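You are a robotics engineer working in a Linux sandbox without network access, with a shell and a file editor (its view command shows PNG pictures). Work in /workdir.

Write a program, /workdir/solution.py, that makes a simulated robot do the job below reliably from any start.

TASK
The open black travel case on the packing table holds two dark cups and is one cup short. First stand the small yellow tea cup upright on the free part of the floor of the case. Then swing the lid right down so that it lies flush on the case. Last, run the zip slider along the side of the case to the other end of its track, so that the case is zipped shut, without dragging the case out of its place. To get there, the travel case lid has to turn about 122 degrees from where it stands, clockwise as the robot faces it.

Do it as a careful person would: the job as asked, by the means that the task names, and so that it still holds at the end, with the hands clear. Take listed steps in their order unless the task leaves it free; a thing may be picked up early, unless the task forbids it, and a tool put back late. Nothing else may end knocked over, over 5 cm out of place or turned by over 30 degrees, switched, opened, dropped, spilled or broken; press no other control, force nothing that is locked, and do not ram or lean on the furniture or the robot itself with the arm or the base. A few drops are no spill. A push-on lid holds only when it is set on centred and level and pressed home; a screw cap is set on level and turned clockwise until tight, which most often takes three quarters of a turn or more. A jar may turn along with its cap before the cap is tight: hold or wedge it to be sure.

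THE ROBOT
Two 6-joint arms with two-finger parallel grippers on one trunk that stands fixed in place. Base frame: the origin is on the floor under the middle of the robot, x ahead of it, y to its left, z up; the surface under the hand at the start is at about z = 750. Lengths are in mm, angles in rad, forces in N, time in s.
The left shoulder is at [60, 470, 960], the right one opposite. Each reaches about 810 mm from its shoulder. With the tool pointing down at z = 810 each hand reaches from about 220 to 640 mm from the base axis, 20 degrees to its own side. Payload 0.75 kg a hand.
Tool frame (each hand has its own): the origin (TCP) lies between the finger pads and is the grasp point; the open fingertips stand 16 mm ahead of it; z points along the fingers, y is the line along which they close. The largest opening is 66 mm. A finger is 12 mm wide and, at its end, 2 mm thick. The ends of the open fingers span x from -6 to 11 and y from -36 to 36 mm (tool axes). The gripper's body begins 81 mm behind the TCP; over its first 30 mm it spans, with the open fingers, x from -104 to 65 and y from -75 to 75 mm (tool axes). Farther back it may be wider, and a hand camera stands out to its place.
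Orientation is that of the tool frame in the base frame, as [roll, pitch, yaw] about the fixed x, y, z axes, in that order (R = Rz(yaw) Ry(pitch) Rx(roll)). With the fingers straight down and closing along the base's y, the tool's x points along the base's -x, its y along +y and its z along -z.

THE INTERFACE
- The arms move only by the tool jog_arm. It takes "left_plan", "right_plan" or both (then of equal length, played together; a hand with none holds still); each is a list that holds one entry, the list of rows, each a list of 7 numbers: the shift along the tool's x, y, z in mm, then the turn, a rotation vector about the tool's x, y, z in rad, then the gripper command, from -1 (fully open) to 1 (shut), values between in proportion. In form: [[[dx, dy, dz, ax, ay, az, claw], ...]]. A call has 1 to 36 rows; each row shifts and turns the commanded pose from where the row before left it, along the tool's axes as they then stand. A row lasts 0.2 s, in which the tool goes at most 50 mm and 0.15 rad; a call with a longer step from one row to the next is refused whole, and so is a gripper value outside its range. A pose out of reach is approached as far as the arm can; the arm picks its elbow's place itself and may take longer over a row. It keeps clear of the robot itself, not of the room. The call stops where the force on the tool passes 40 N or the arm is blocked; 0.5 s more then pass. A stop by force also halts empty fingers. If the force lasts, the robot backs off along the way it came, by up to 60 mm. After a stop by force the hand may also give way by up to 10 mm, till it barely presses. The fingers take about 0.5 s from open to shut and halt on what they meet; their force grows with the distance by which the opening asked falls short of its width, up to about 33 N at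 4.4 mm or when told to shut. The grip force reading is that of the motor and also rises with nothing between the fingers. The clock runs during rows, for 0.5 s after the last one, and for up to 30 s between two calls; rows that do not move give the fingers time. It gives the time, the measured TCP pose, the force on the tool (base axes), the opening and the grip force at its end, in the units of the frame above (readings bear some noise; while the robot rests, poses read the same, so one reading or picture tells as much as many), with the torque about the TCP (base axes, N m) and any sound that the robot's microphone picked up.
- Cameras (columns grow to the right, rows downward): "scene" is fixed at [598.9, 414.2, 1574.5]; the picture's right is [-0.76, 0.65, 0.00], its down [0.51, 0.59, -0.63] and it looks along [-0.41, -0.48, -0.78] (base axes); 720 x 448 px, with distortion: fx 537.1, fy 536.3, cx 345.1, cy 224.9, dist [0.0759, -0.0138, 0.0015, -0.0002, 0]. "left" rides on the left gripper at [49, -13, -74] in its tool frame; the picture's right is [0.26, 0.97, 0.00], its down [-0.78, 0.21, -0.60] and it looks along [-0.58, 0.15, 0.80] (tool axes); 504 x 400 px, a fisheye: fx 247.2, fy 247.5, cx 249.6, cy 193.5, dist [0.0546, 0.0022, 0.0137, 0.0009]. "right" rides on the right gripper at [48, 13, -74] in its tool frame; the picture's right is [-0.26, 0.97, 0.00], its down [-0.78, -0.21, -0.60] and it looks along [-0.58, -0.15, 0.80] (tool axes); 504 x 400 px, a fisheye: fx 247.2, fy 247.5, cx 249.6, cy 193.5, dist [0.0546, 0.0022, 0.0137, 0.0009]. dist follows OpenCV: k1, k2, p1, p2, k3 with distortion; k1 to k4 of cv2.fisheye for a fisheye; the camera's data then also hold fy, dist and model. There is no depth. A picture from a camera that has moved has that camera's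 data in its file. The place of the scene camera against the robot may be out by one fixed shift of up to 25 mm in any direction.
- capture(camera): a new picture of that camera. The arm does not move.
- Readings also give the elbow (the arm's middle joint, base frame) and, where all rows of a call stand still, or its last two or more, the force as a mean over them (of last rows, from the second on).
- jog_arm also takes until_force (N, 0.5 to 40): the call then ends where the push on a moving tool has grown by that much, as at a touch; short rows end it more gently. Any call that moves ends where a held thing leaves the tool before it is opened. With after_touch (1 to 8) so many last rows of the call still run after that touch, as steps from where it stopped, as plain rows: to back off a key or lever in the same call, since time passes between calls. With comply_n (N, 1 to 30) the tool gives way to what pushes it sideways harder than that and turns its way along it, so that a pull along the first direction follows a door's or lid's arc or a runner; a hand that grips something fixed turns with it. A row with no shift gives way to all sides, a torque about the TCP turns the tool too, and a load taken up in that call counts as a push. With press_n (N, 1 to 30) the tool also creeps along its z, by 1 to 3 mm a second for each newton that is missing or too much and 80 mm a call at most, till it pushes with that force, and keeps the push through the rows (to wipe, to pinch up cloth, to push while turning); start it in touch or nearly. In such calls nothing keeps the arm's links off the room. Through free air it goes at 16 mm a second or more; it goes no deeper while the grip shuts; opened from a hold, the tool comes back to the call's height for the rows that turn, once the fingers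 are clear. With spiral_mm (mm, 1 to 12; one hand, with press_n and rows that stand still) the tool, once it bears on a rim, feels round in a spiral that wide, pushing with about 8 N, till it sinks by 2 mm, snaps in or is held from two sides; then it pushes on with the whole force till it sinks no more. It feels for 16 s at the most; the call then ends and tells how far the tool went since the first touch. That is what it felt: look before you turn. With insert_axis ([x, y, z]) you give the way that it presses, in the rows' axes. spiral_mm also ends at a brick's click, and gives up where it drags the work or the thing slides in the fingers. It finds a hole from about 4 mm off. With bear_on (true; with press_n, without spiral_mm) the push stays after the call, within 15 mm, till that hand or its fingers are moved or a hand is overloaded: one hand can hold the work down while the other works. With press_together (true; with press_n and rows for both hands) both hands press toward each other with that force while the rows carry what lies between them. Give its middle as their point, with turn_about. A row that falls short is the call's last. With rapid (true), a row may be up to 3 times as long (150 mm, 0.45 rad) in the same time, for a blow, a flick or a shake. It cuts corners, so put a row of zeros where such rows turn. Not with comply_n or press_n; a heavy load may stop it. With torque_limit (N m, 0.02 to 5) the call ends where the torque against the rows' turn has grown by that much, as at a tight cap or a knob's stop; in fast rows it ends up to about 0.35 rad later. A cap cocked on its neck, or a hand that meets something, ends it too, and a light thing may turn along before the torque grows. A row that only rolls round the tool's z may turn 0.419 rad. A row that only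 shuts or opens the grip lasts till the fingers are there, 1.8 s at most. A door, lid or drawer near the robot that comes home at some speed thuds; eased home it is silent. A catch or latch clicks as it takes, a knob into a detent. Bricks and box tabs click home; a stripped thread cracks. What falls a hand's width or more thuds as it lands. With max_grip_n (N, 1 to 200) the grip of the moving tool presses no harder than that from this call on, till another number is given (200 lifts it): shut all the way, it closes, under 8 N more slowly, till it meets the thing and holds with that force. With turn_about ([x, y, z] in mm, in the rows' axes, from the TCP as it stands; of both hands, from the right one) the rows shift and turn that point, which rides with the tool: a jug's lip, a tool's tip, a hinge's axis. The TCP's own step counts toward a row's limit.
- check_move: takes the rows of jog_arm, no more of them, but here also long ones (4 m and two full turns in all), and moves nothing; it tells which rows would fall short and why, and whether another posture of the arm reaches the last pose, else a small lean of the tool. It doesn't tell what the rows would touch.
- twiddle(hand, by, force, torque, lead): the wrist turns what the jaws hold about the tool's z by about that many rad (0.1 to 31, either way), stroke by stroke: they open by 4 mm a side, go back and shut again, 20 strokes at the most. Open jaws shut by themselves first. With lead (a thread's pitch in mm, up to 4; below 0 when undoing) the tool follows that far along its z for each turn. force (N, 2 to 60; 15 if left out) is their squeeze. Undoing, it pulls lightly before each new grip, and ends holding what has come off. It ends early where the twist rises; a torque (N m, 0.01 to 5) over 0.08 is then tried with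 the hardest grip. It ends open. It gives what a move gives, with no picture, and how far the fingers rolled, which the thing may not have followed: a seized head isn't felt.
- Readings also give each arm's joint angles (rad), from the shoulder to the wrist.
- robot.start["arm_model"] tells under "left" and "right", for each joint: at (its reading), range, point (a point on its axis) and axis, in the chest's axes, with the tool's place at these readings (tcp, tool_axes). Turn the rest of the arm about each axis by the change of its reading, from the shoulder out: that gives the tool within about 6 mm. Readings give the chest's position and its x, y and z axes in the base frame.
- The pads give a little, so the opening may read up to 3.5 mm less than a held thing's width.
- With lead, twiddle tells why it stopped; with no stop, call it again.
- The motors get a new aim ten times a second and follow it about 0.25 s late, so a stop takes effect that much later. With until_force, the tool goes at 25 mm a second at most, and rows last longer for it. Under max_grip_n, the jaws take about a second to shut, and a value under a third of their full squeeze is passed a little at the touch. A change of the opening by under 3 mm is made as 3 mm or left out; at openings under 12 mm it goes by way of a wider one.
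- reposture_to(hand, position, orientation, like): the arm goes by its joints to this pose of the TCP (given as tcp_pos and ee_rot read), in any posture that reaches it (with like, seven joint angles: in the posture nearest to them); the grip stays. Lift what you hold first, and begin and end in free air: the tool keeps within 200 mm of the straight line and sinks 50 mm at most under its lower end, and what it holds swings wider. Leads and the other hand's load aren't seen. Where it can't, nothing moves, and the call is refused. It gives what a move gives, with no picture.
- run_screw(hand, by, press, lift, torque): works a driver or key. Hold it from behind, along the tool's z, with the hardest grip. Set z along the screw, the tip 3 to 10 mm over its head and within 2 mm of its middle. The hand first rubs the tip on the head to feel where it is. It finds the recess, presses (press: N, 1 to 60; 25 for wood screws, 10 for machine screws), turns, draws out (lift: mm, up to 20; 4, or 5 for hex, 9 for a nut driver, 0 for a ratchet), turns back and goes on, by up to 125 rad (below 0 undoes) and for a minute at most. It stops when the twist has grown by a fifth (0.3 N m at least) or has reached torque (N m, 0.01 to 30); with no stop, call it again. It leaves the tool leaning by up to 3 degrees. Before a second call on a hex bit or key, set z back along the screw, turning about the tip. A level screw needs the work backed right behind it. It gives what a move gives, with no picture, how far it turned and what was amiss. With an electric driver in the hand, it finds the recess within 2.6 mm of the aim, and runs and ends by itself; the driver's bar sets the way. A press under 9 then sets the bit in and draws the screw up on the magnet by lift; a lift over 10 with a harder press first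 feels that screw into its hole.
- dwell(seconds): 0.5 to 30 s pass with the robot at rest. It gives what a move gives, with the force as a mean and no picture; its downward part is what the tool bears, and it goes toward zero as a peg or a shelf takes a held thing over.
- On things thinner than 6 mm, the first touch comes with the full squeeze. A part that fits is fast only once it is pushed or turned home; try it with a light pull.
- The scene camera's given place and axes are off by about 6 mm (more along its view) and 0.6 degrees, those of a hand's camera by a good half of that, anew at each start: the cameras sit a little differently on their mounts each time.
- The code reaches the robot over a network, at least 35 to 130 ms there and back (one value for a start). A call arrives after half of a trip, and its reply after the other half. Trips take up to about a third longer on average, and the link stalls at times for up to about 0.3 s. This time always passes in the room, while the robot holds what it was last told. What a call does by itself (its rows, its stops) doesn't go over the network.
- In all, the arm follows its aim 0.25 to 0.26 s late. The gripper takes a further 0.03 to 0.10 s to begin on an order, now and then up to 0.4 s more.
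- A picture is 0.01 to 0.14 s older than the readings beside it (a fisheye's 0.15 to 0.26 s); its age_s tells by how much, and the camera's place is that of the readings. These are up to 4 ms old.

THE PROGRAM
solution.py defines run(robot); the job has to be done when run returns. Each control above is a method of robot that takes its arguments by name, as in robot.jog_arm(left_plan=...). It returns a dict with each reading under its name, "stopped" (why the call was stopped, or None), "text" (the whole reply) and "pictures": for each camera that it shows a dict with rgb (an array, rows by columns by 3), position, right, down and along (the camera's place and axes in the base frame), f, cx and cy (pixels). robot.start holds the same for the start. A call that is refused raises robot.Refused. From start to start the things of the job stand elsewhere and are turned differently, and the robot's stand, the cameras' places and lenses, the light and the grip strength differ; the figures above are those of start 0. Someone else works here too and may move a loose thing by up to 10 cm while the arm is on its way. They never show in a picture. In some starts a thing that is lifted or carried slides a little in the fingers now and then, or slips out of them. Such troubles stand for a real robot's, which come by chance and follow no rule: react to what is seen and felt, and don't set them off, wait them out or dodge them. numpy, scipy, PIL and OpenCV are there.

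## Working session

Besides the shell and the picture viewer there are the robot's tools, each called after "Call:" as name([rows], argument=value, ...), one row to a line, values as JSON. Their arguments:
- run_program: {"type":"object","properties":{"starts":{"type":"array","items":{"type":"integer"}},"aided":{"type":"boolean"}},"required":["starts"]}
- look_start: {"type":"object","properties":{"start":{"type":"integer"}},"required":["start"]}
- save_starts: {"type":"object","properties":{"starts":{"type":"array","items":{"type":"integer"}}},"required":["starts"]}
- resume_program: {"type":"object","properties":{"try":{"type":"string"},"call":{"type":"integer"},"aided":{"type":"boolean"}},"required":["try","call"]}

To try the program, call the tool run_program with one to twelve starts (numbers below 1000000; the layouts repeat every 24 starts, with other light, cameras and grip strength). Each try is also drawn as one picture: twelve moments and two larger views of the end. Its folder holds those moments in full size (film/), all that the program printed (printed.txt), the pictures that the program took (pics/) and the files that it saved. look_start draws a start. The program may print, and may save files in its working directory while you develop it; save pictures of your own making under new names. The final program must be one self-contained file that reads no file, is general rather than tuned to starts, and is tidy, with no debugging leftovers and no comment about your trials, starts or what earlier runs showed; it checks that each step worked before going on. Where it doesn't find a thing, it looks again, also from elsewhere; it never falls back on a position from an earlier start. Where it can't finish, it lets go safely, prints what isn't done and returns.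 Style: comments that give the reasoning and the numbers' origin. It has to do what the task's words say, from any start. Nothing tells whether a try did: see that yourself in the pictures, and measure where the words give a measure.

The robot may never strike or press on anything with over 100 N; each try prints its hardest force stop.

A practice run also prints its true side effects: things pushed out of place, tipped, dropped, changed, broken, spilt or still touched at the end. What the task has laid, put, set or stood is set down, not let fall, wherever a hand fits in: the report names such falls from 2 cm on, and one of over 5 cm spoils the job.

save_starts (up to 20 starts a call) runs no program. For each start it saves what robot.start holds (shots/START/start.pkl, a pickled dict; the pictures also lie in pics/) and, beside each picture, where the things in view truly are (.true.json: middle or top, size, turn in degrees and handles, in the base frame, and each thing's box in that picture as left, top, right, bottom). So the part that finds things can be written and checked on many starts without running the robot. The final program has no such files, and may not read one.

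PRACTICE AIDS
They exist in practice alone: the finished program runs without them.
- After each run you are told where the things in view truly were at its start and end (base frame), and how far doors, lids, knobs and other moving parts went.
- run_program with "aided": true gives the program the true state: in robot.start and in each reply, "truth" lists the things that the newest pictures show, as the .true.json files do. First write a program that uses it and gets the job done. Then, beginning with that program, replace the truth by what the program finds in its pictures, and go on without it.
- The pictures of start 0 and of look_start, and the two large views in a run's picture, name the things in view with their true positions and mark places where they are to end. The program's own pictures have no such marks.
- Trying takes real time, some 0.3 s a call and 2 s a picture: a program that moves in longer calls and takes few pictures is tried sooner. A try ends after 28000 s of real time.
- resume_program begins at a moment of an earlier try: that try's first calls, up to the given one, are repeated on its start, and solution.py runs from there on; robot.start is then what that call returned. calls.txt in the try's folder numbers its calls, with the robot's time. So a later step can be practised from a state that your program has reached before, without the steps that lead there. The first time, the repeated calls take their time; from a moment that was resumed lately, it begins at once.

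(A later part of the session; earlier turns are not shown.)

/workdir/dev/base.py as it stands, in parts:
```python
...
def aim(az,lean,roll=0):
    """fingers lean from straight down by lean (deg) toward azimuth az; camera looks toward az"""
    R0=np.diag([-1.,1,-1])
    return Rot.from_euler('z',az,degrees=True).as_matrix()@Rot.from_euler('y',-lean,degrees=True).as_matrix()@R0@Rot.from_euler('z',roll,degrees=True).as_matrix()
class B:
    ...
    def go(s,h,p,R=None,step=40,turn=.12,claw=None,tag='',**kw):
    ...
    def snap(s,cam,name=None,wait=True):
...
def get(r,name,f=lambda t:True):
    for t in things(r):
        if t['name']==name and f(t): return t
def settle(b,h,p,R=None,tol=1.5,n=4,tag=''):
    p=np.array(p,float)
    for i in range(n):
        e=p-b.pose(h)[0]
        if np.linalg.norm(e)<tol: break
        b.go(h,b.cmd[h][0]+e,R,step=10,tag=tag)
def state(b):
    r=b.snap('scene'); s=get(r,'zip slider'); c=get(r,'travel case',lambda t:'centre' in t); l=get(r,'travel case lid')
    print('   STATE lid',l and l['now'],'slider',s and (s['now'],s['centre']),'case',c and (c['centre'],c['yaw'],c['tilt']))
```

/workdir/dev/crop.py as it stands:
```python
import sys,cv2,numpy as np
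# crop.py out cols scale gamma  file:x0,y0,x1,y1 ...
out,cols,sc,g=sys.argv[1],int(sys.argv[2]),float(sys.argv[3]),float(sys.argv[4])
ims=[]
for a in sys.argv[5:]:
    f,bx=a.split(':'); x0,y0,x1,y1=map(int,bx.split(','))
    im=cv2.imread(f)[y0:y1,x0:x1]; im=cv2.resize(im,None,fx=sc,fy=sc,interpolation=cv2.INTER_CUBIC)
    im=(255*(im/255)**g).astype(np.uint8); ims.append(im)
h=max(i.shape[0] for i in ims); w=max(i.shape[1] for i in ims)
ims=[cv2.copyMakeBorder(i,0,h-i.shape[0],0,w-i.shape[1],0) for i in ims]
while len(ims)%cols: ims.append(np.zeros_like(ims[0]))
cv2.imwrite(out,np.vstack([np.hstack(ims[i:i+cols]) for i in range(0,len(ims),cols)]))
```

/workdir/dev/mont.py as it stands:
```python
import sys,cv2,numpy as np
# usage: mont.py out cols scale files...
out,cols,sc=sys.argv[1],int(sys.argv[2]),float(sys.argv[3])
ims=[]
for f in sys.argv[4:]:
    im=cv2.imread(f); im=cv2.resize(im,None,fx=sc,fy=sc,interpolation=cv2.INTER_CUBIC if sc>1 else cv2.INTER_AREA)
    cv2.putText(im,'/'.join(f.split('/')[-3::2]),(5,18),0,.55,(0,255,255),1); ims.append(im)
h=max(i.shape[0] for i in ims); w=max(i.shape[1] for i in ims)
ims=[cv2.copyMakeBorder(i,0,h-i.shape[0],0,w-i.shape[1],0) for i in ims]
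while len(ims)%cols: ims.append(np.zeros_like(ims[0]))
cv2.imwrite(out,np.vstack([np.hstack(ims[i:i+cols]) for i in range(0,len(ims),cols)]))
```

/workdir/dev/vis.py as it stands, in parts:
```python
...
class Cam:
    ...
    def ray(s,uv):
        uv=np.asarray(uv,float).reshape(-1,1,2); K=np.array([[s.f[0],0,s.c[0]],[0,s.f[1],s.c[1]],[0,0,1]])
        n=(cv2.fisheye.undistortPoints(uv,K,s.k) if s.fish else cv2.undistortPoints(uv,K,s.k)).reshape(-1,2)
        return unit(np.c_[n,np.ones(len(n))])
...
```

View /workdir/pics/m.png

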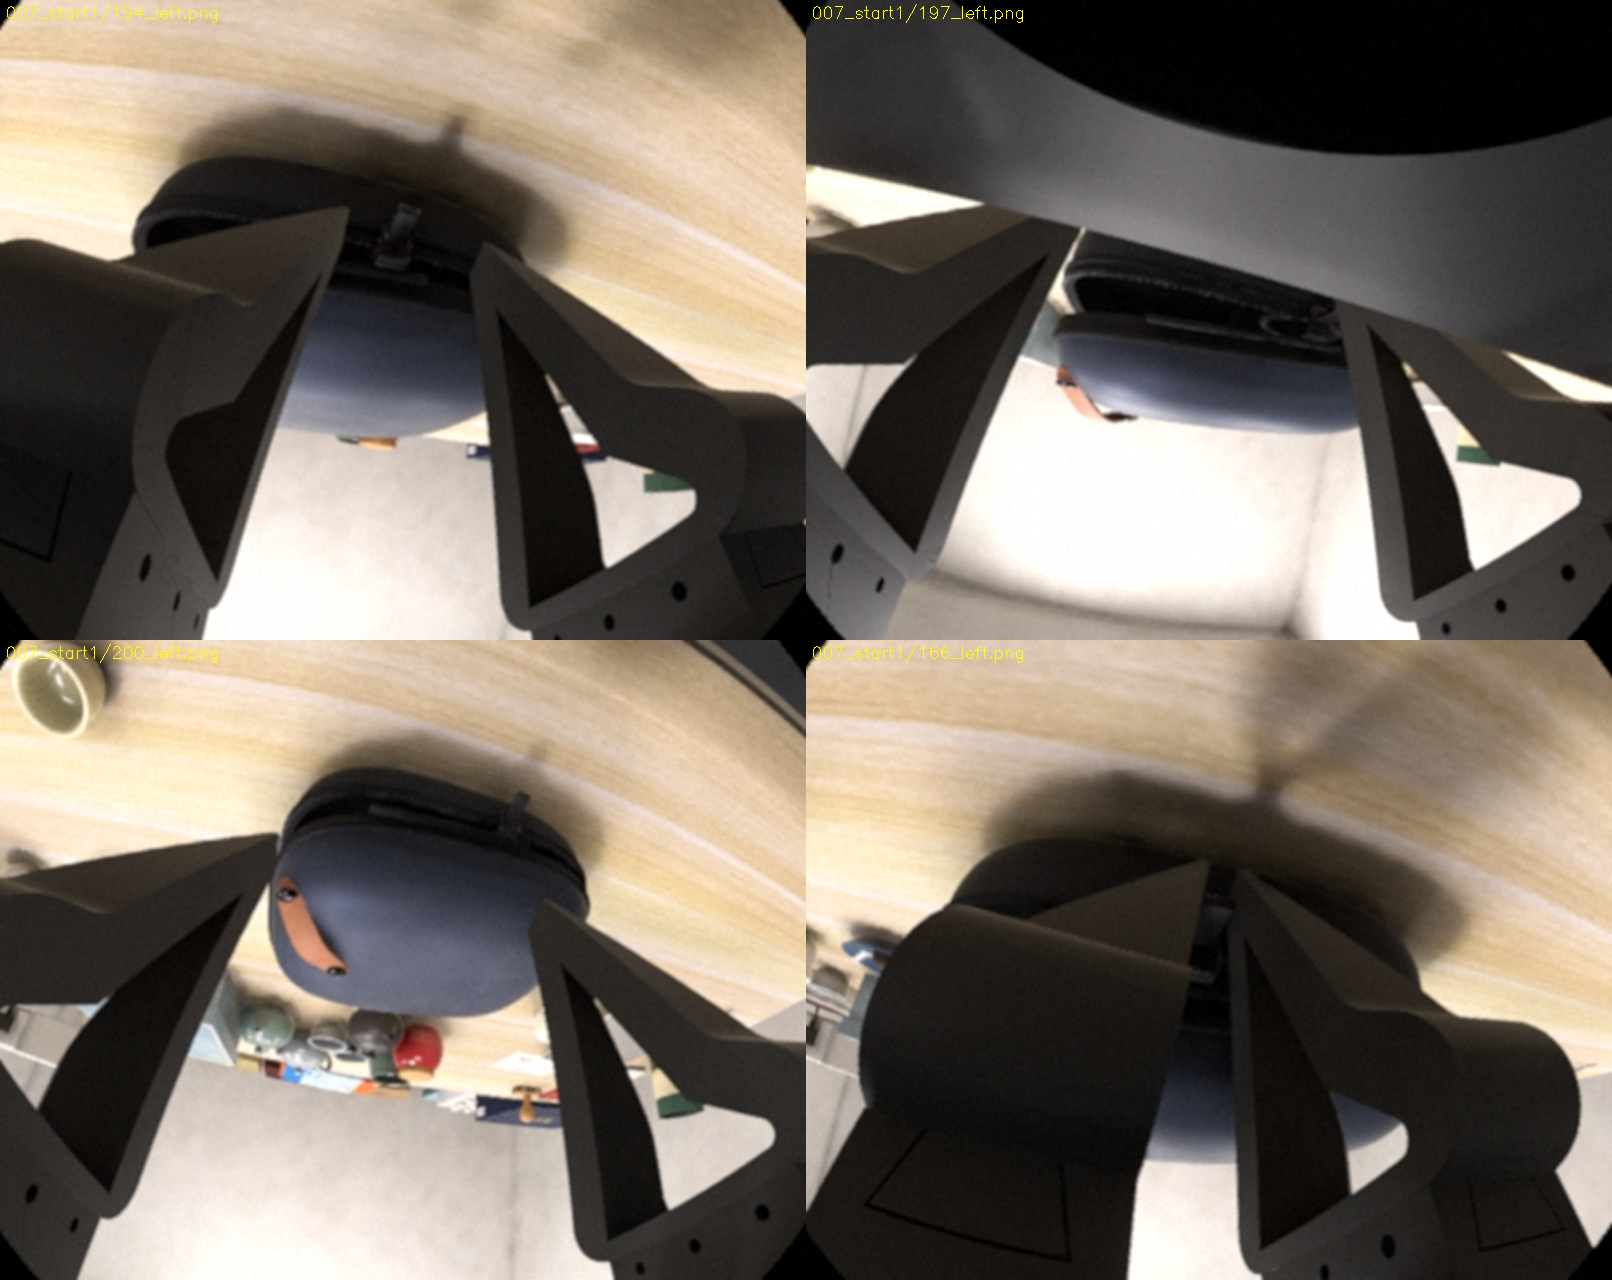

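```bash
cd /workdir; ls runs/005_start1/pics | grep png | tr '\n' ' '; cat runs/005_start1/solution.py | sed -n '/def run/,$p'; python dev/crop.py pics/c.png 2 5 0.5 runs/007_start1/pics/194_left.png:170,100,330,210 runs/007_start1/pics/197_left.png:140,150,340,250 runs/007_start1/pics/200_left.png:190,70,380,160 runs/007_start1/pics/166_left.png:200,120,330,250
```

```text
000_left.png 000_right.png 000_scene.png 008_left.png 009_right.png 013_left.png 014_right.png 017_left.png 018_right.png 022_left.png 023_right.png 026_left.png 027_right.png 031_left.png 032_right.png 034_scene.png 037_right.png 038_scene.png 041_right.png 042_scene.png 045_right.png 046_scene.png 049_right.png 054_right.png 057_right.png 060_right.png 064_right.png 067_right.png 072_left.png 076_left.png 079_left.png 082_left.png 086_left.png 089_left.png 093_left.png 104_scene.png 106_scene.png 108_scene.png 110_scene.png 113_left.png 117_left.png 120_left.png 124_left.png 127_left.png 132_right.png 135_right.png 139_scene.png 141_scene.png 143_scene.png 145_scene.png 147_scene.png 149_scene.png 152_right.png def run(robot):
    b=B(robot)
    c=np.array(get(robot.start,'travel case')['top']); c[2]=750
    b.go('left',[280,450,1080],aim(-30,0))
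    b.go('right',[280,-300,1000],aim(30,0))
    b.go('left',[330,520,900],aim(20,15))
    b.go('right',[300,-400,880],aim(20,15))
    for g in [-1,-.8,-.5,0,.5,1]:
        b.claw={'left':g,'right':g}
        b.last=robot.jog_arm(left_plan=[[[0,0,0,0,0,0,g]]*3],right_plan=[[[0,0,0,0,0,0,g]]*3])
        b.snap('left','fleft'); b.snap('right','fright',wait=False)
    b.go('left',[280,450,1080],aim(-30,0),claw=-1)
    r=b.snap('scene'); cup=np.array(get(r,'tea cup',lambda t:t['size'][0]==60)['centre'])
    az=np.degrees(np.arctan2(cup[1]+470,cup[0]-60)); a=np.array([np.cos(np.radians(az)),np.sin(np.radians(az)),0])
    b.go('right',cup+[0,0,150]-a*50,aim(az,10),claw=-1); b.snap('right')
    for h in [100,70,50]:
        r=b.snap('scene'); cup=np.array(get(r,'tea cup',lambda t:t['size'][0]==60)['centre'])
        b.go('right',cup+[0,0,h]-a*h*.36,aim(az,20),claw=-1); b.snap('right')
    b.go('right',cup+[0,0,180]-a*50,aim(az,10),claw=-1)
    for d,az,l in [([-70,-110,250],55,10),([-60,-110,170],55,20),([-40,-90,120],55,25),([-80,-160,150],70,15),([-130,-150,120],55,20)]:
        b.go('right',c+d,aim(az,l)); b.snap('right')
    b.go('right',[260,-300,1000],aim(45,10))
    for d,az,l in [([-140,0,290],-20,0),([-140,0,200],0,5),([-140,-45,170],0,15),([-130,-45,100],0,20),([-140,-45,250],-30,5),([-140,100,330],-30,0),([-40,250,330],-90,0)]:
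        b.go('left',c+d,aim(az,l)); b.snap('left')
    H=c+[0,107.5,47]
    def at(th,u,n):
        th=np.radians(th); return H+u*np.array([0,-np.cos(th),np.sin(th)])+n*np.array([0,np.sin(th),np.cos(th)])+[0,0,16]
    b.go('left',at(125,195,75)+[0,0,100],aim(-90,0),claw=1)
    b.go('left',at(125,195,75))
    for th in [115,100,85,70]:
        b.go('left',at(th,190,45),step=12)
    b.go('left',at(60,190,45),aim(-90,10),step=8)
    for i in range(4):
        b.last=robot.dwell(seconds=.5); b.show('left')
        r=b.snap('scene'); print(get(r,'travel case lid')['now'])
    b.go('left',c+[-140,0,290],aim(-20,0),claw=-1); b.snap('left')
    b.go('left',c+[-140,0,200],aim(0,5),claw=-1); b.snap('left')
    b.go('left',c+[-140,-45,170],aim(0,15),claw=-1); b.snap('left')
    b.go('left',c+[-140,-45,100],aim(0,20),claw=-1); b.snap('left')
    b.go('left',c+[-140,100,250],aim(-20,5),claw=-1); b.snap('left')
    b.go('left',[280,450,1080],aim(-30,0),claw=-1)
    b.go('right',c+[-70,-110,250],aim(55,10)); b.snap('right')
    b.go('right',c+[-60,-110,170],aim(55,25)); b.snap('right')
    b.go('right',c+[-10,-60,130],aim(55,30),claw=1)
    for z in [110,100,92,84,76]:
        b.go('right',c+[0,-50,z],step=5)
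        r=b.snap('scene'); print(z,get(r,'travel case lid')['now'],get(r,'travel case',lambda t:'centre' in t))
    b.go('right',c+[-60,-110,170],aim(55,25))
    r=b.snap('scene'); print(get(r,'travel case lid')['now'])
    b.go('right',c+[-70,-110,200],aim(55,20),claw=-1); b.snap('right')
```

View /workdir/pics/c.png

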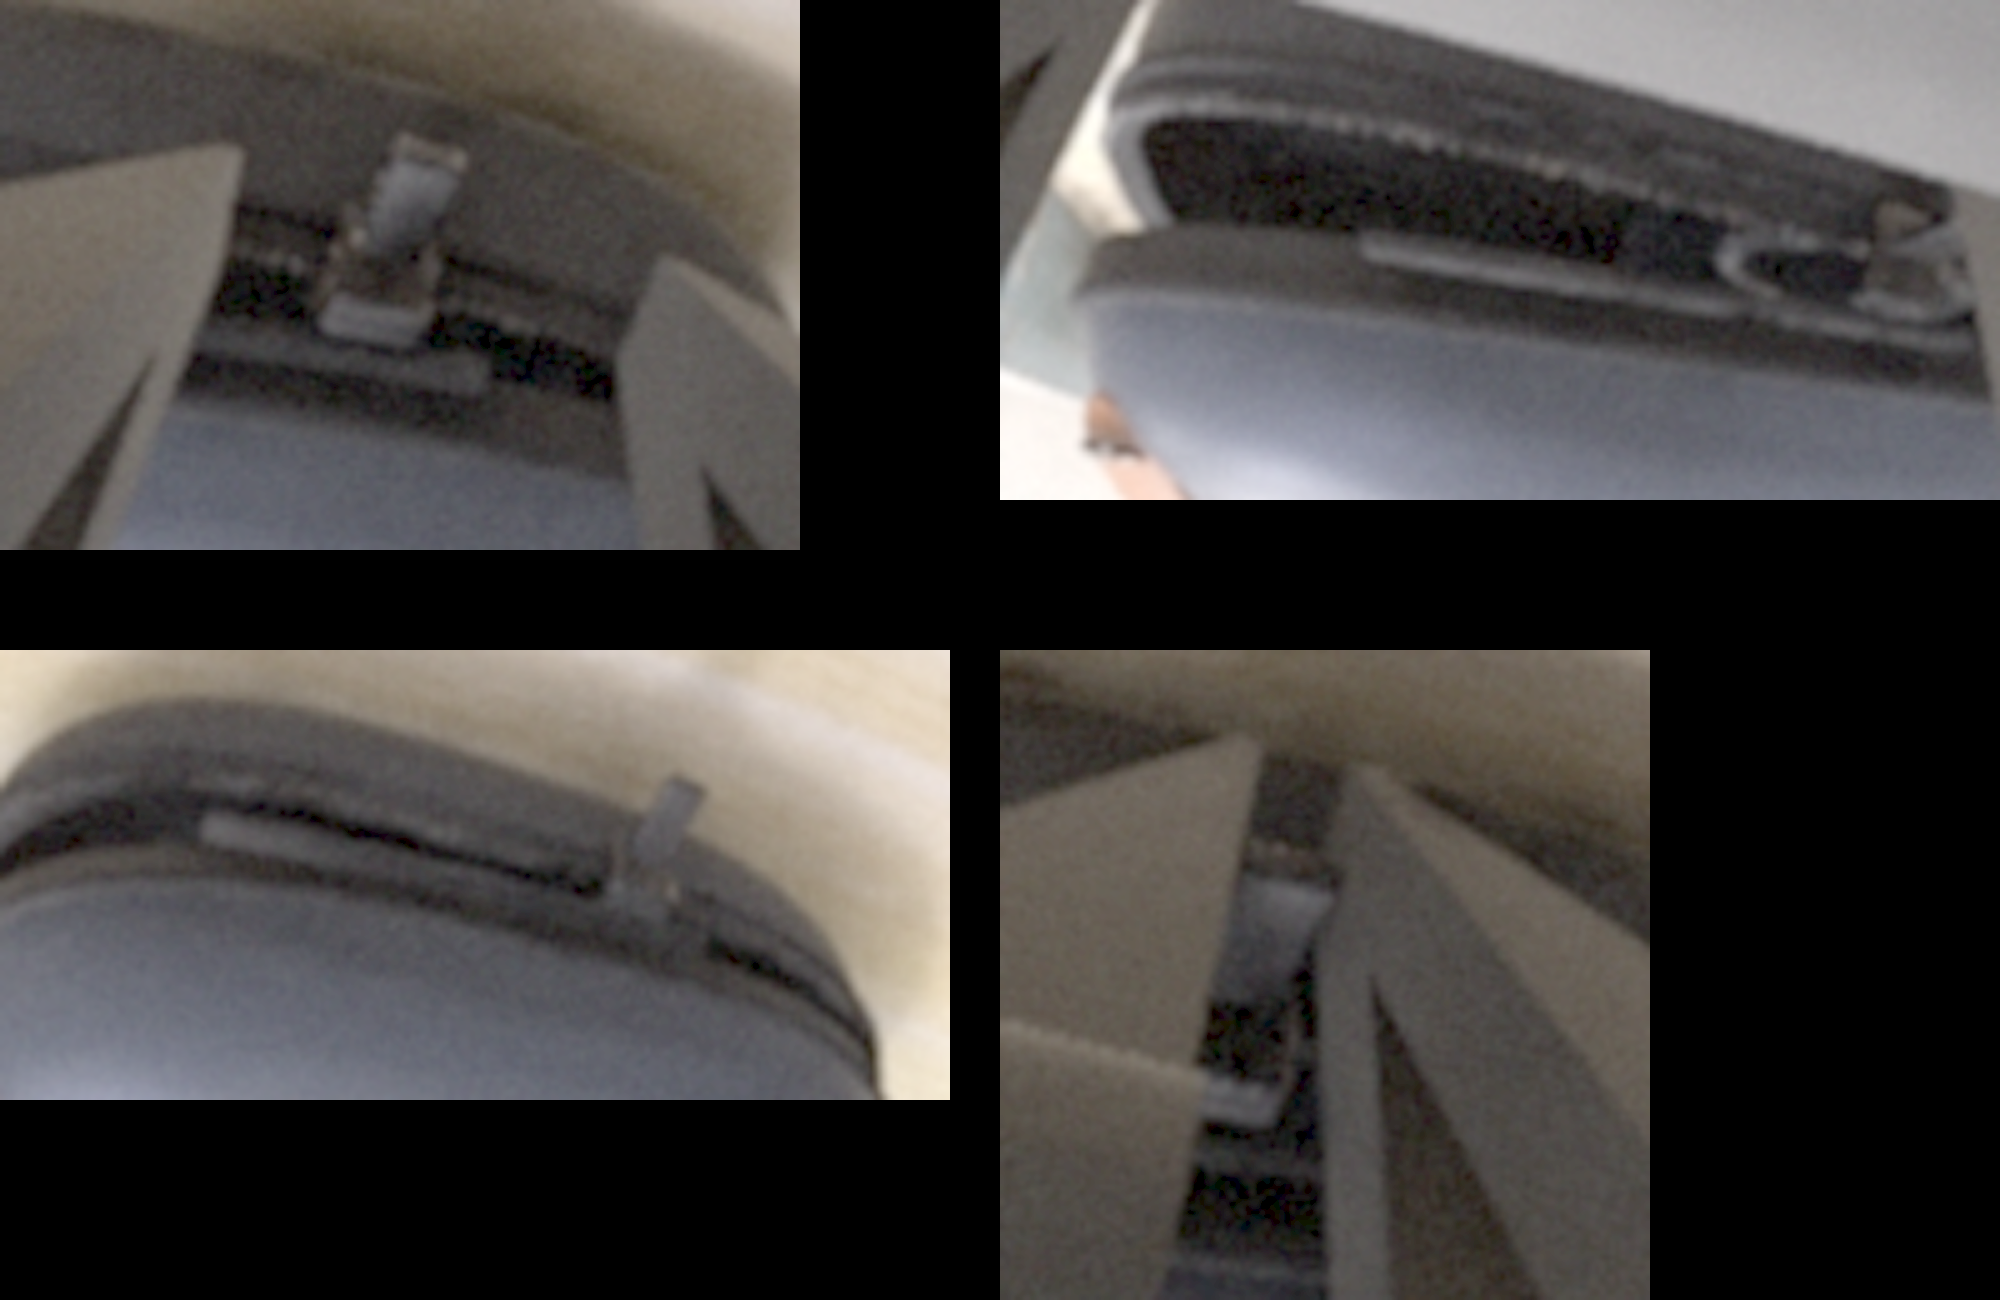

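```bash
cd /workdir; cat > /tmp/a.py <<'E'
import sys; sys.path.insert(0,'dev')
from vis import *
np.set_printoptions(precision=1,suppress=True)
for f,pts in [('13_left',dict(railend=(170+490/5,100+375/5),sl=(170+375/5,100+320/5),tab=(170+430/5,100+150/5))),('15_left',dict(r0=(190+203/5,70+(828-650)/5),r1=(190+710/5,70+(945-650)/5),sl=(190+635/5,70+(900-650)/5)))]:
    d=pickle.load(open(f'runs/007_start1/snap_{f}.pkl','rb')); c=Cam(d['pictures']['left'])
    print([ (t['name'],t.get('centre')) for t in d['truth'] if 'case' in t['name'] or 'zip' in t['name']])
    for k,uv in pts.items():
        r=c.R@c.ray(uv)[0]; z=797 if k=='tab' else 805
        print(k,c.p+r*(z-c.p[2])/r[2])
E
python /tmp/a.py; python dev/mont.py pics/m.png 3 1.3 runs/005_start1/pics/{072,076,079,082,113,117,120,124,127}_left.png
```

```text
[('travel case lid', [398.0, 143.0, 838.0]), ('zip slider', [301.0, 161.0, 798.0]), ('travel case', [399.0, 141.0, 773.0])]
railend [314.9 184.6 805. ]
sl [307.8 167.8 805. ]
tab [284.2 168.  797. ]
[('travel case lid', [398.0, 143.0, 838.0]), ('zip slider', [301.0, 161.0, 798.0]), ('travel case', [399.0, 141.0, 773.0])]
r0 [314.5  91.6 805. ]
r1 [310.2 187.8 805. ]
sl [305.5 169.7 805. ]
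```

View /workdir/pics/m.png

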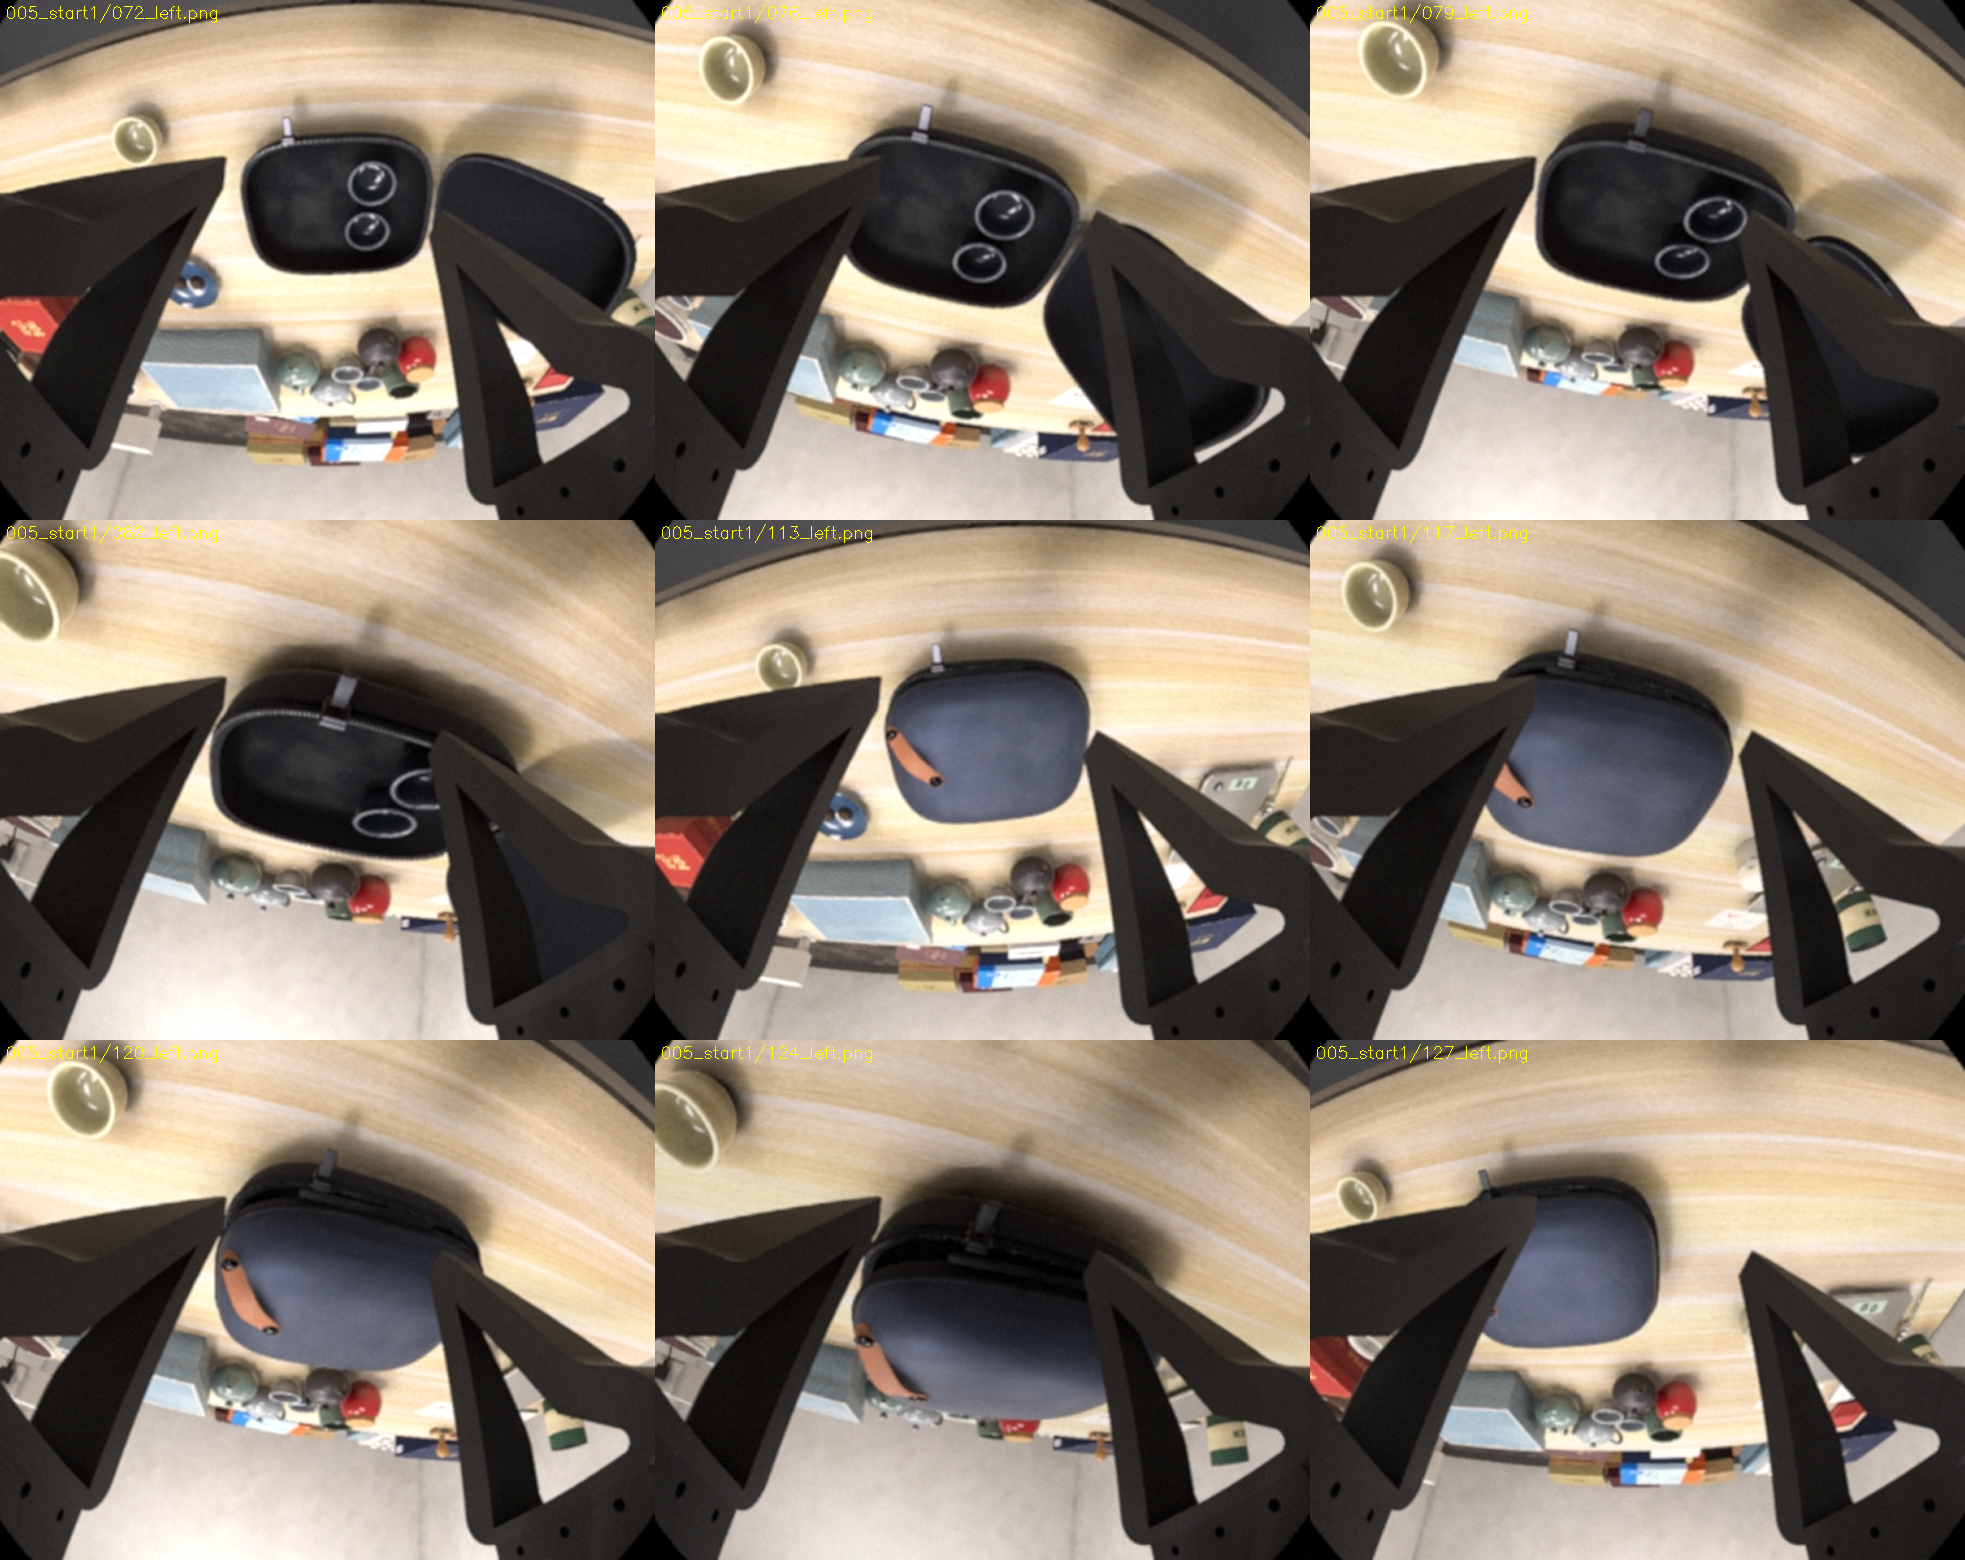

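```bash
cd /workdir; cat dev/base.py > solution.py; cat >> solution.py <<'E'
def run(robot):
    b=B(robot)
    c=np.array(get(robot.start,'travel case')['top']); c[2]=750
    b.go('right',[260,-300,1080],aim(45,0))
    b.go('left',c+[-120,-65,130],aim(0,15),claw=1)
    b.go('left',c+[-112,-62,52],step=10); settle(b,'left',c+[-112,-62,52],n=2); state(b)
    for i in range(7):
        b.go('left',b.cmd['left'][0]+[0,16,0],step=6); state(b)
    b.go('left',b.cmd['left'][0]+[-10,-15,0],step=6)
    b.go('left',c+[-140,30,120],aim(0,15),claw=-1); b.snap('left')
    b.go('left',c+[-140,0,330],aim(-40,0),claw=1)
    H=c+[0,107.5,47]
    def at(th,u,n):
        th=np.radians(th); return H+u*np.array([0,-np.cos(th),np.sin(th)])+n*np.array([0,np.sin(th),np.cos(th)])+[0,0,16]
    b.go('left',at(125,195,75)+[0,0,100],aim(-90,0),claw=1)
    b.go('left',at(125,195,75))
    for th in [115,100,85,70]:
        b.go('left',at(th,190,45),step=12)
    b.go('left',at(60,190,45),aim(-90,10),step=8)
    for i in range(3):
        b.last=robot.dwell(seconds=1); state(b)
    b.go('left',c+[-140,30,200],aim(0,10),claw=-1)
    b.go('left',c+[-140,30,90],aim(0,25),claw=-1); b.snap('left')
    b.go('left',c+[-140,30,200],aim(0,10),claw=1)
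    b.go('left',c+[0,-30,170],aim(-50,15),claw=1)
    for z in [120,110,102,94,86,78]:
        b.go('left',c+[0,-30,z],step=4); state(b)
    b.go('left',c+[0,-30,170],step=6); state(b)
    b.go('left',c+[-140,30,200],aim(0,10),claw=-1)
    b.go('left',c+[-140,30,90],aim(0,25),claw=-1); b.snap('left')
    b.go('left',c+[-140,30,200],aim(0,10),claw=1); state(b)
E
```

```text
(no output)
```

Call:
run_program(starts=[1], aided=true)

```text
start 1: the program ran to its end; ended at 64 s after 63 calls; force stops 0; side effects: none; picture: runs/008_start1/film.png
truly, at the start (base frame, mm): tea cup middle [292.0, -127.0, 767.0], turned -29.0 degrees; travel case top [400.0, 100.0, 755.0], turned 1.0 degrees; travel case lid middle [399.0, 295.0, 868.0], turned to 125.0 degrees (shut 0.0, open 125.0); zip slider middle [301.0, 55.0, 798.0], slid to 95.0 (shut 0.0, open 95.0); travel case middle [400.0, 100.0, 773.0], turned 0.0 degrees; tea cup middle [368.0, 140.0, 771.0], turned 1.0 degrees; tea cup middle [432.0, 135.0, 771.0], turned 1.0 degrees; pressed tea button middle [530.0, -125.0, 761.0], turned -90.0 degrees; tea dish middle [530.0, -140.0, 759.0], turned -90.0 degrees; pressed tea button middle [530.0, -155.0, 761.0], turned -90.0 degrees; dial middle [530.0, 350.0, 798.0], turned to 0.0 degrees (shut 0.0, open 355.0)
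truly, at the end (base frame, mm): tea cup middle [292.0, -127.0, 767.0], turned -29.0 degrees; travel case top [391.0, 137.0, 755.0], turned -29.0 degrees; travel case lid middle [488.0, 307.0, 868.0], turned to 125.0 degrees (shut 0.0, open 125.0); zip slider middle [293.0, 165.0, 798.0], slid to 74.6 (shut 0.0, open 95.0); tea cup middle [383.0, 187.0, 771.0], turned -29.0 degrees; travel case middle [391.0, 137.0, 773.0], turned -30.0 degrees; tea cup middle [436.0, 151.0, 771.0], turned -29.0 degrees; dial middle [530.0, 350.0, 798.0], turned to 0.0 degrees (shut 0.0, open 355.0); pressed tea button middle [530.0, -125.0, 761.0], turned -90.0 degrees; tasting bowl middle [540.0, -290.0, 773.0], turned -90.0 degrees; small gift box lid middle [560.0, -470.0, 837.0], turned -88.0 degrees; tea dish middle [530.0, -140.0, 759.0], turned -90.0 degrees; pressed tea button middle [530.0, -155.0, 761.0], turned -90.0 degrees; clay teapot lid middle [681.0, 163.0, 807.0], turned -90.0 degrees
truly, parts that move: travel case lid turns from 0 (shut) to 125 (open) degrees: 125 at the start, 125 to 125 on the way, 125 at the end; zip slider slides from 0 (shut) to 95 (open) mm: 95 at the start, 74.6 to 95 on the way, 74.6 at the end; dial turns from 0 (shut) to 355 (open) degrees: 0 at the start, 0 to 0 on the way, 0 at the end; tea scale tare button slides from 0 (shut) to 2 (open) mm: -0 at the start, -0 to -0 on the way, -0 at the end
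.8 0.1 stopped None []
 left t 41.8 [263.5, 128.3, 847.4] cmd-meas [-3.5  1.7 -7.4] F [0.4, -1.4, 5.8] T [0.28, 0.03, 0.17] open 65.8 0.0 stopped None []
 left t 44.1 [258.8, 129.4, 934.9] cmd-meas [ 1.2  0.6 15.1] F [-0.4, -1.9, -8.7] T [-0.22, -0.16, -0.07] open 0.0 21.9 stopped None []
 left t 46.2 [398.1, 68.1, 920.4] cmd-meas [ 1.9  1.9 -0.4] F [-11.6, 13.9, -3.0] T [-0.2, -0.28, 0.01] open 0.0 21.9 stopped None []
 left t 49.4 [400.1, 66.7, 876.0] cmd-meas [-0.1  3.3 -6. ] F [1.5, -3.2, 5.6] T [0.37, 0.27, -0.01] open 0.0 22.5 stopped None []
   STATE lid 125.0 slider (74.6, [293.0, 165.0, 798.0]) case ([391.0, 137.0, 773.0], -30.0, 0)
 left t 50.6 [400.1, 67.5, 865.8] cmd-meas [-0.1  2.5 -5.8] F [1.2, -1.8, 5.0] T [0.35, 0.25, -0.01] open 0.0 22.1 stopped None []
   STATE lid 125.0 slider (74.6, [293.0, 165.0, 798.0]) case ([391.0, 137.0, 773.0], -30.0, 0)
 left t 51.6 [400.3, 67.3, 856.7] cmd-meas [-0.3  2.7 -4.7] F [0.5, -0.7, 5.1] T [0.37, 0.25, 0.02] open 0.0 22.1 stopped None []
   STATE lid 125.0 slider (74.6, [293.0, 165.0, 798.0]) case ([391.0, 137.0, 773.0], -30.0, 0)
 left t 52.6 [401.0, 66.8, 849.7] cmd-meas [-1.   3.2 -5.7] F [2.3, -2.6, 6.3] T [0.33, 0.25, -0.03] open 0.0 22.2 stopped None []
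   STATE lid 125.0 slider (74.6, [293.0, 165.0, 798.0]) case ([391.0, 137.0, 773.0], -30.0, 0)
 left t 53.7 [400.8, 66.8, 841.2] cmd-meas [-0.8  3.2 -5.2] F [2.0, -2.3, 5.2] T [0.38, 0.29, -0.02] open 0.0 21.8 stopped None []
   STATE lid 125.0 slider (74.6, [293.0, 165.0, 798.0]) case ([391.0, 137.0, 773.0], -30.0, 0)
 left t 54.7 [401.1, 66.4, 833.6] cmd-meas [-1.1  3.6 -5.6] F [2.4, -2.2, 5.7] T [0.37, 0.28, 0.01] open 0.0 22.0 stopped None []
   STATE lid 125.0 slider (74.6, [293.0, 165.0, 798.0]) case ([391.0, 137.0, 773.0], -30.0, 0)
 left t 58.5 [397.2, 71.9, 899.6] cmd-meas [ 2.8 -1.9 20.4] F [0.5, 0.8, -9.5] T [-0.28, -0.32, -0.02] open 0.0 22.2 stopped None []
   STATE lid 125.0 slider (74.6, [293.0, 165.0, 798.0]) case ([391.0, 137.0, 773.0], -30.0, 0)
 left t 60.8 [262.7, 127.3, 941.3] cmd-meas [-2.7  2.7  8.7] F [7.1, -14.0, -2.9] T [-0.39, -0.09, -0.07] open 66.0 0.1 stopped None []
 left t 61.9 [263.4, 127.4, 846.6] cmd-meas [-3.4  2.6 -6.6] F [0.8, -1.4, 5.9] T [0.3, 0.0, 0.2] open 66.0 0.0 stopped None []
 left t 64.2 [258.7, 129.6, 935.9] cmd-meas [ 1.3  0.4 14.1] F [1.0, -0.7, -8.6] T [-0.22, -0.12, -0.06] open 0.0 23.0 stopped None []
   STATE lid 125.0 slider (74.6, [293.0, 165.0, 798.0]) case ([391.0, 137.0, 773.0], -30.0, 0)
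```

```bash
cd /workdir; head -30 runs/008_start1/printed.txt
```

```text
 right t 2.0 [260.3, -296.8, 1080.1] cmd-meas [-0.3 -3.2 -0.1] F [6.9, 7.8, 7.4] T [-0.32, 0.17, -0.03] open 66.0 0.0 stopped None []
 left t 4.4 [281.0, 39.0, 881.3] cmd-meas [-1.  -4.  -1.3] F [-4.9, 15.2, 1.6] T [0.36, 0.18, 0.12] open 0.0 22.9 stopped None []
 left t 6.6 [288.7, 35.2, 808.3] cmd-meas [-0.7  2.8 -6.3] F [0.1, -3.1, 5.8] T [0.37, 0.12, 0.16] open 0.0 22.8 stopped None []
 left t 7.3 [287.7, 37.6, 802.0] cmd-meas [-0.4  3.2 -6.3] F [0.2, -2.8, 5.2] T [0.37, 0.16, 0.11] open 0.0 22.6 stopped None []
   STATE lid 125.0 slider (95.0, [301.0, 55.0, 798.0]) case ([400.0, 100.0, 773.0], 0.0, 0)
 left t 8.5 [284.1, 58.1, 784.2] cmd-meas [ 3.2 -1.3 11.5] F [5.3, -18.8, -5.2] T [0.4, 0.11, 0.15] open 0.0 23.0 stopped None []
   STATE lid 125.0 slider (82.0, [300.0, 71.0, 798.0]) case ([399.0, 101.0, 773.0], -1.0, 0)
 left t 9.7 [283.5, 74.0, 783.3] cmd-meas [ 3.8 -1.2 12.4] F [5.9, -16.5, -6.7] T [0.37, 0.11, 0.15] open 0.0 22.2 stopped None []
   STATE lid 125.0 slider (79.2, [297.0, 86.0, 798.0]) case ([398.0, 106.0, 773.0], -6.0, 0)
 left t 10.9 [284.1, 89.9, 784.1] cmd-meas [ 3.2 -1.1 11.6] F [6.0, -15.2, -6.3] T [0.39, 0.17, 0.15] open 0.0 22.4 stopped None []
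   STATE lid 125.0 slider (77.4, [294.0, 102.0, 798.0]) case ([396.0, 112.0, 773.0], -10.0, 0)
 left t 12.2 [284.2, 104.8, 785.4] cmd-meas [ 3.1  0.  10.3] F [4.7, -15.2, -6.7] T [0.41, 0.15, 0.18] open 0.0 22.7 stopped None []
   STATE lid 125.0 slider (76.7, [292.0, 116.0, 798.0]) case ([395.0, 117.0, 773.0], -14.0, 0)
 left t 13.3 [284.4, 120.0, 785.8] cmd-meas [2.9 0.8 9.9] F [5.3, -15.2, -6.7] T [0.32, 0.15, 0.18] open 0.0 22.7 stopped None []
   STATE lid 125.0 slider (76.0, [291.0, 132.0, 798.0]) case ([393.0, 123.0, 773.0], -19.0, 0)
 left t 14.6 [284.8, 136.4, 786.2] cmd-meas [2.5 0.4 9.5] F [4.9, -14.4, -7.1] T [0.38, 0.12, 0.19] open 0.0 22.8 stopped None []
   STATE lid 125.0 slider (75.7, [291.0, 148.0, 798.0]) case ([392.0, 130.0, 773.0], -25.0, 0)
 left t 15.8 [285.6, 152.6, 786.3] cmd-meas [1.7 0.2 9.4] F [5.1, -13.2, -7.0] T [0.41, 0.08, 0.21] open 0.0 22.7 stopped None []
   STATE lid 125.0 slider (75.3, [293.0, 164.0, 798.0]) case ([391.0, 137.0, 773.0], -30.0, 0)
 left t 17.2 [277.1, 141.2, 790.2] cmd-meas [ 0.2 -3.4  5.5] F [-2.2, 7.5, -3.9] T [-0.39, -0.09, -0.16] open 0.0 22.7 stopped None []
 left t 18.2 [259.6, 133.9, 857.5] cmd-meas [ 0.4 -3.9 12.5] F [0.5, 0.5, -9.3] T [-0.25, -0.14, -0.09] open 66.0 0.1 stopped None []
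 left t 21.2 [256.8, 102.1, 1082.4] cmd-meas [ 3.2 -2.1 -2.4] F [-8.6, 14.5, -8.8] T [-0.27, -0.19, 0.01] open 0.0 21.4 stopped None []
 left t 23.4 [398.1, 378.2, 1032.8] cmd-meas [ 1.9  2.6 -3.1] F [0.8, -0.2, 4.4] T [0.01, 0.44, 0.01] open 0.0 20.5 stopped None []
 left t 24.5 [400.3, 378.8, 934.2] cmd-meas [-0.3  2.  -4.5] F [1.3, -1.5, 5.6] T [0.06, 0.31, 0.04] open 0.0 20.6 stopped None []
 left t 26.3 [398.2, 328.1, 967.0] cmd-meas [ 1.8  0.5 -0.8] F [-12.1, 7.0, -4.4] T [-0.26, -0.36, -0.01] open 0.0 21.0 stopped None []
 left t 27.9 [397.7, 284.9, 993.4] cmd-meas [ 2.3 -0.1 -1.1] F [-12.7, 7.8, -4.2] T [-0.28, -0.32, 0.0] open 0.0 20.9 stopped None []
 left t 29.4 [398.3, 235.6, 1006.8] cmd-meas [ 1.7  0.2 -0.6] F [-13.8, 9.3, -4.9] T [-0.29, -0.31, -0.02] open 0.0 20.8 stopped None []
 left t 30.9 [399.3, 185.0, 1007.1] cmd-meas [ 0.7 -0.2 -0.2] F [-13.4, 12.2, -5.7] T [-0.33, -0.26, 0.0] open 0.0 20.2 stopped None []
 left t 32.5 [399.9, 151.5, 1004.0] cmd-meas [ 0.1 -0.  -4. ] F [2.2, -0.8, 5.9] T [0.33, 0.26, -0.03] open 0.0 20.7 stopped None []
   STATE lid 125.0 slider (74.6, [293.0, 165.0, 798.0]) case ([391.0, 137.0, 773.0], -30.0, 0)
```

View /workdir/runs/008_start1/film.png

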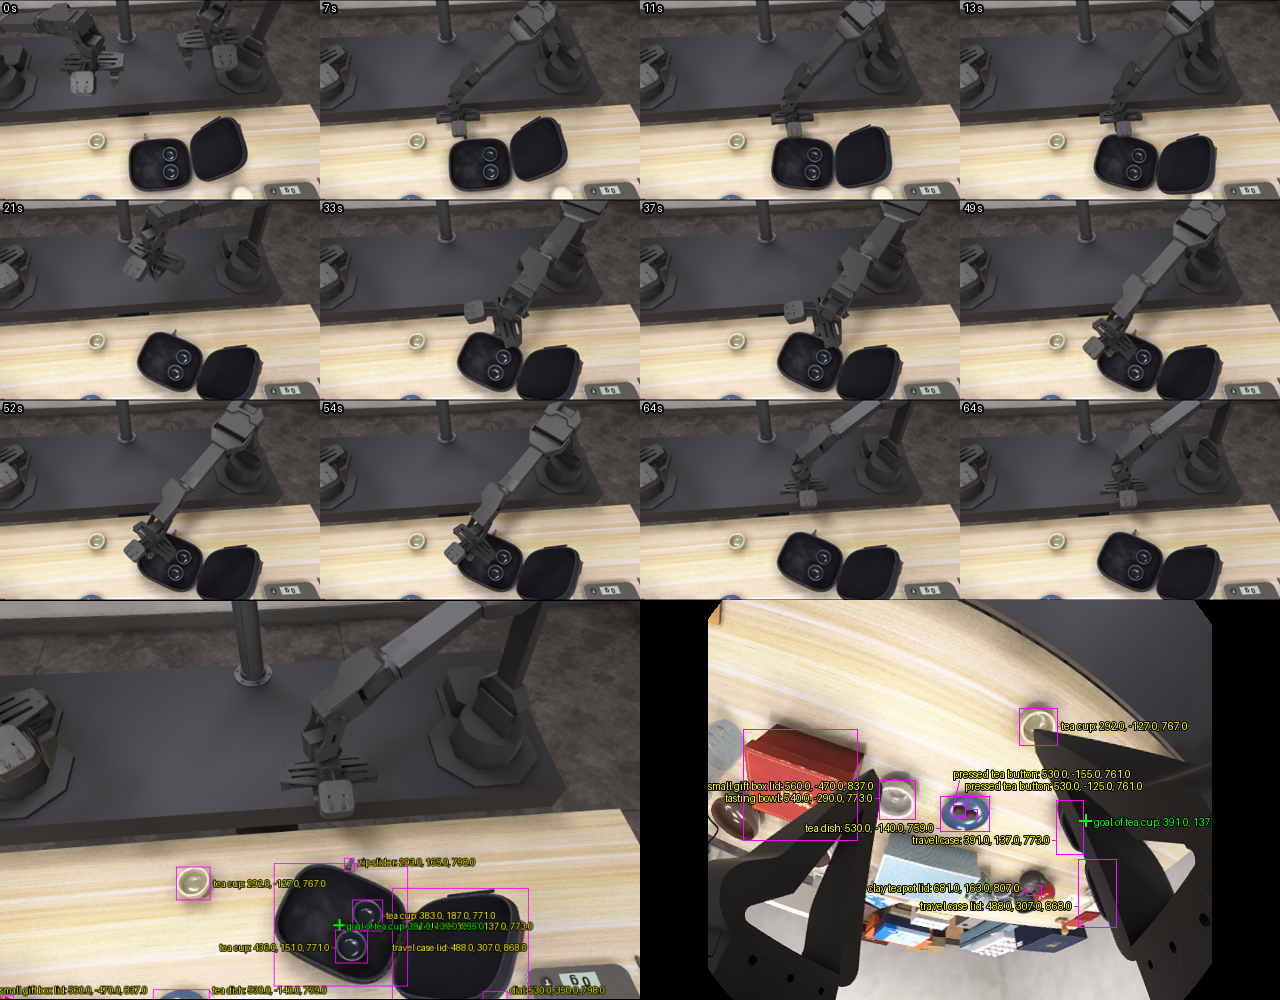

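```bash
cd /workdir; python - <<'E'
s=open('solution.py').read()
s=s.replace("""    b.go('right',[260,-300,1080],aim(45,0))
    b.go('left',c+[-120,-65,130],aim(0,15),claw=1)
    b.go('left',c+[-112,-62,52],step=10); settle(b,'left',c+[-112,-62,52],n=2); state(b)
""","""    b.go('right',[260,-300,1080],aim(45,0))
    b.go('left',[250,200,1050],aim(0,15),claw=1)
    b.go('right',c+[30,-55,100],aim(60,25),claw=1)
    b.go('right',c+[40,-40,30],step=10); settle(b,'right',c+[40,-40,26],n=2)
    b.go('right',b.cmd['right'][0]+[0,0,-25],step=5); state(b)
    b.go('left',c+[-140,-65,130],aim(0,28),claw=1)
    b.go('left',c+[-118,-62,60],step=10); settle(b,'left',c+[-118,-62,58],n=2); state(b)
    b.go('left',b.cmd['left'][0]+[0,0,8],step=6)
""")
s=s.replace("""    b.go('left',c+[-140,30,120],aim(0,15),claw=-1); b.snap('left')
""","""    b.go('left',c+[-160,30,120],aim(0,25),claw=-1); b.snap('left')
    b.go('right',b.cmd['right'][0]+[0,0,120],step=10); state(b)
    b.go('right',[260,-300,1080],aim(45,0))
""")
s=s.replace("for i in range(7):","for i in range(8):").replace("[0,16,0]","[0,14.5,0]")
open('solution.py','w').write(s)
E
```

```text
(no output)
```

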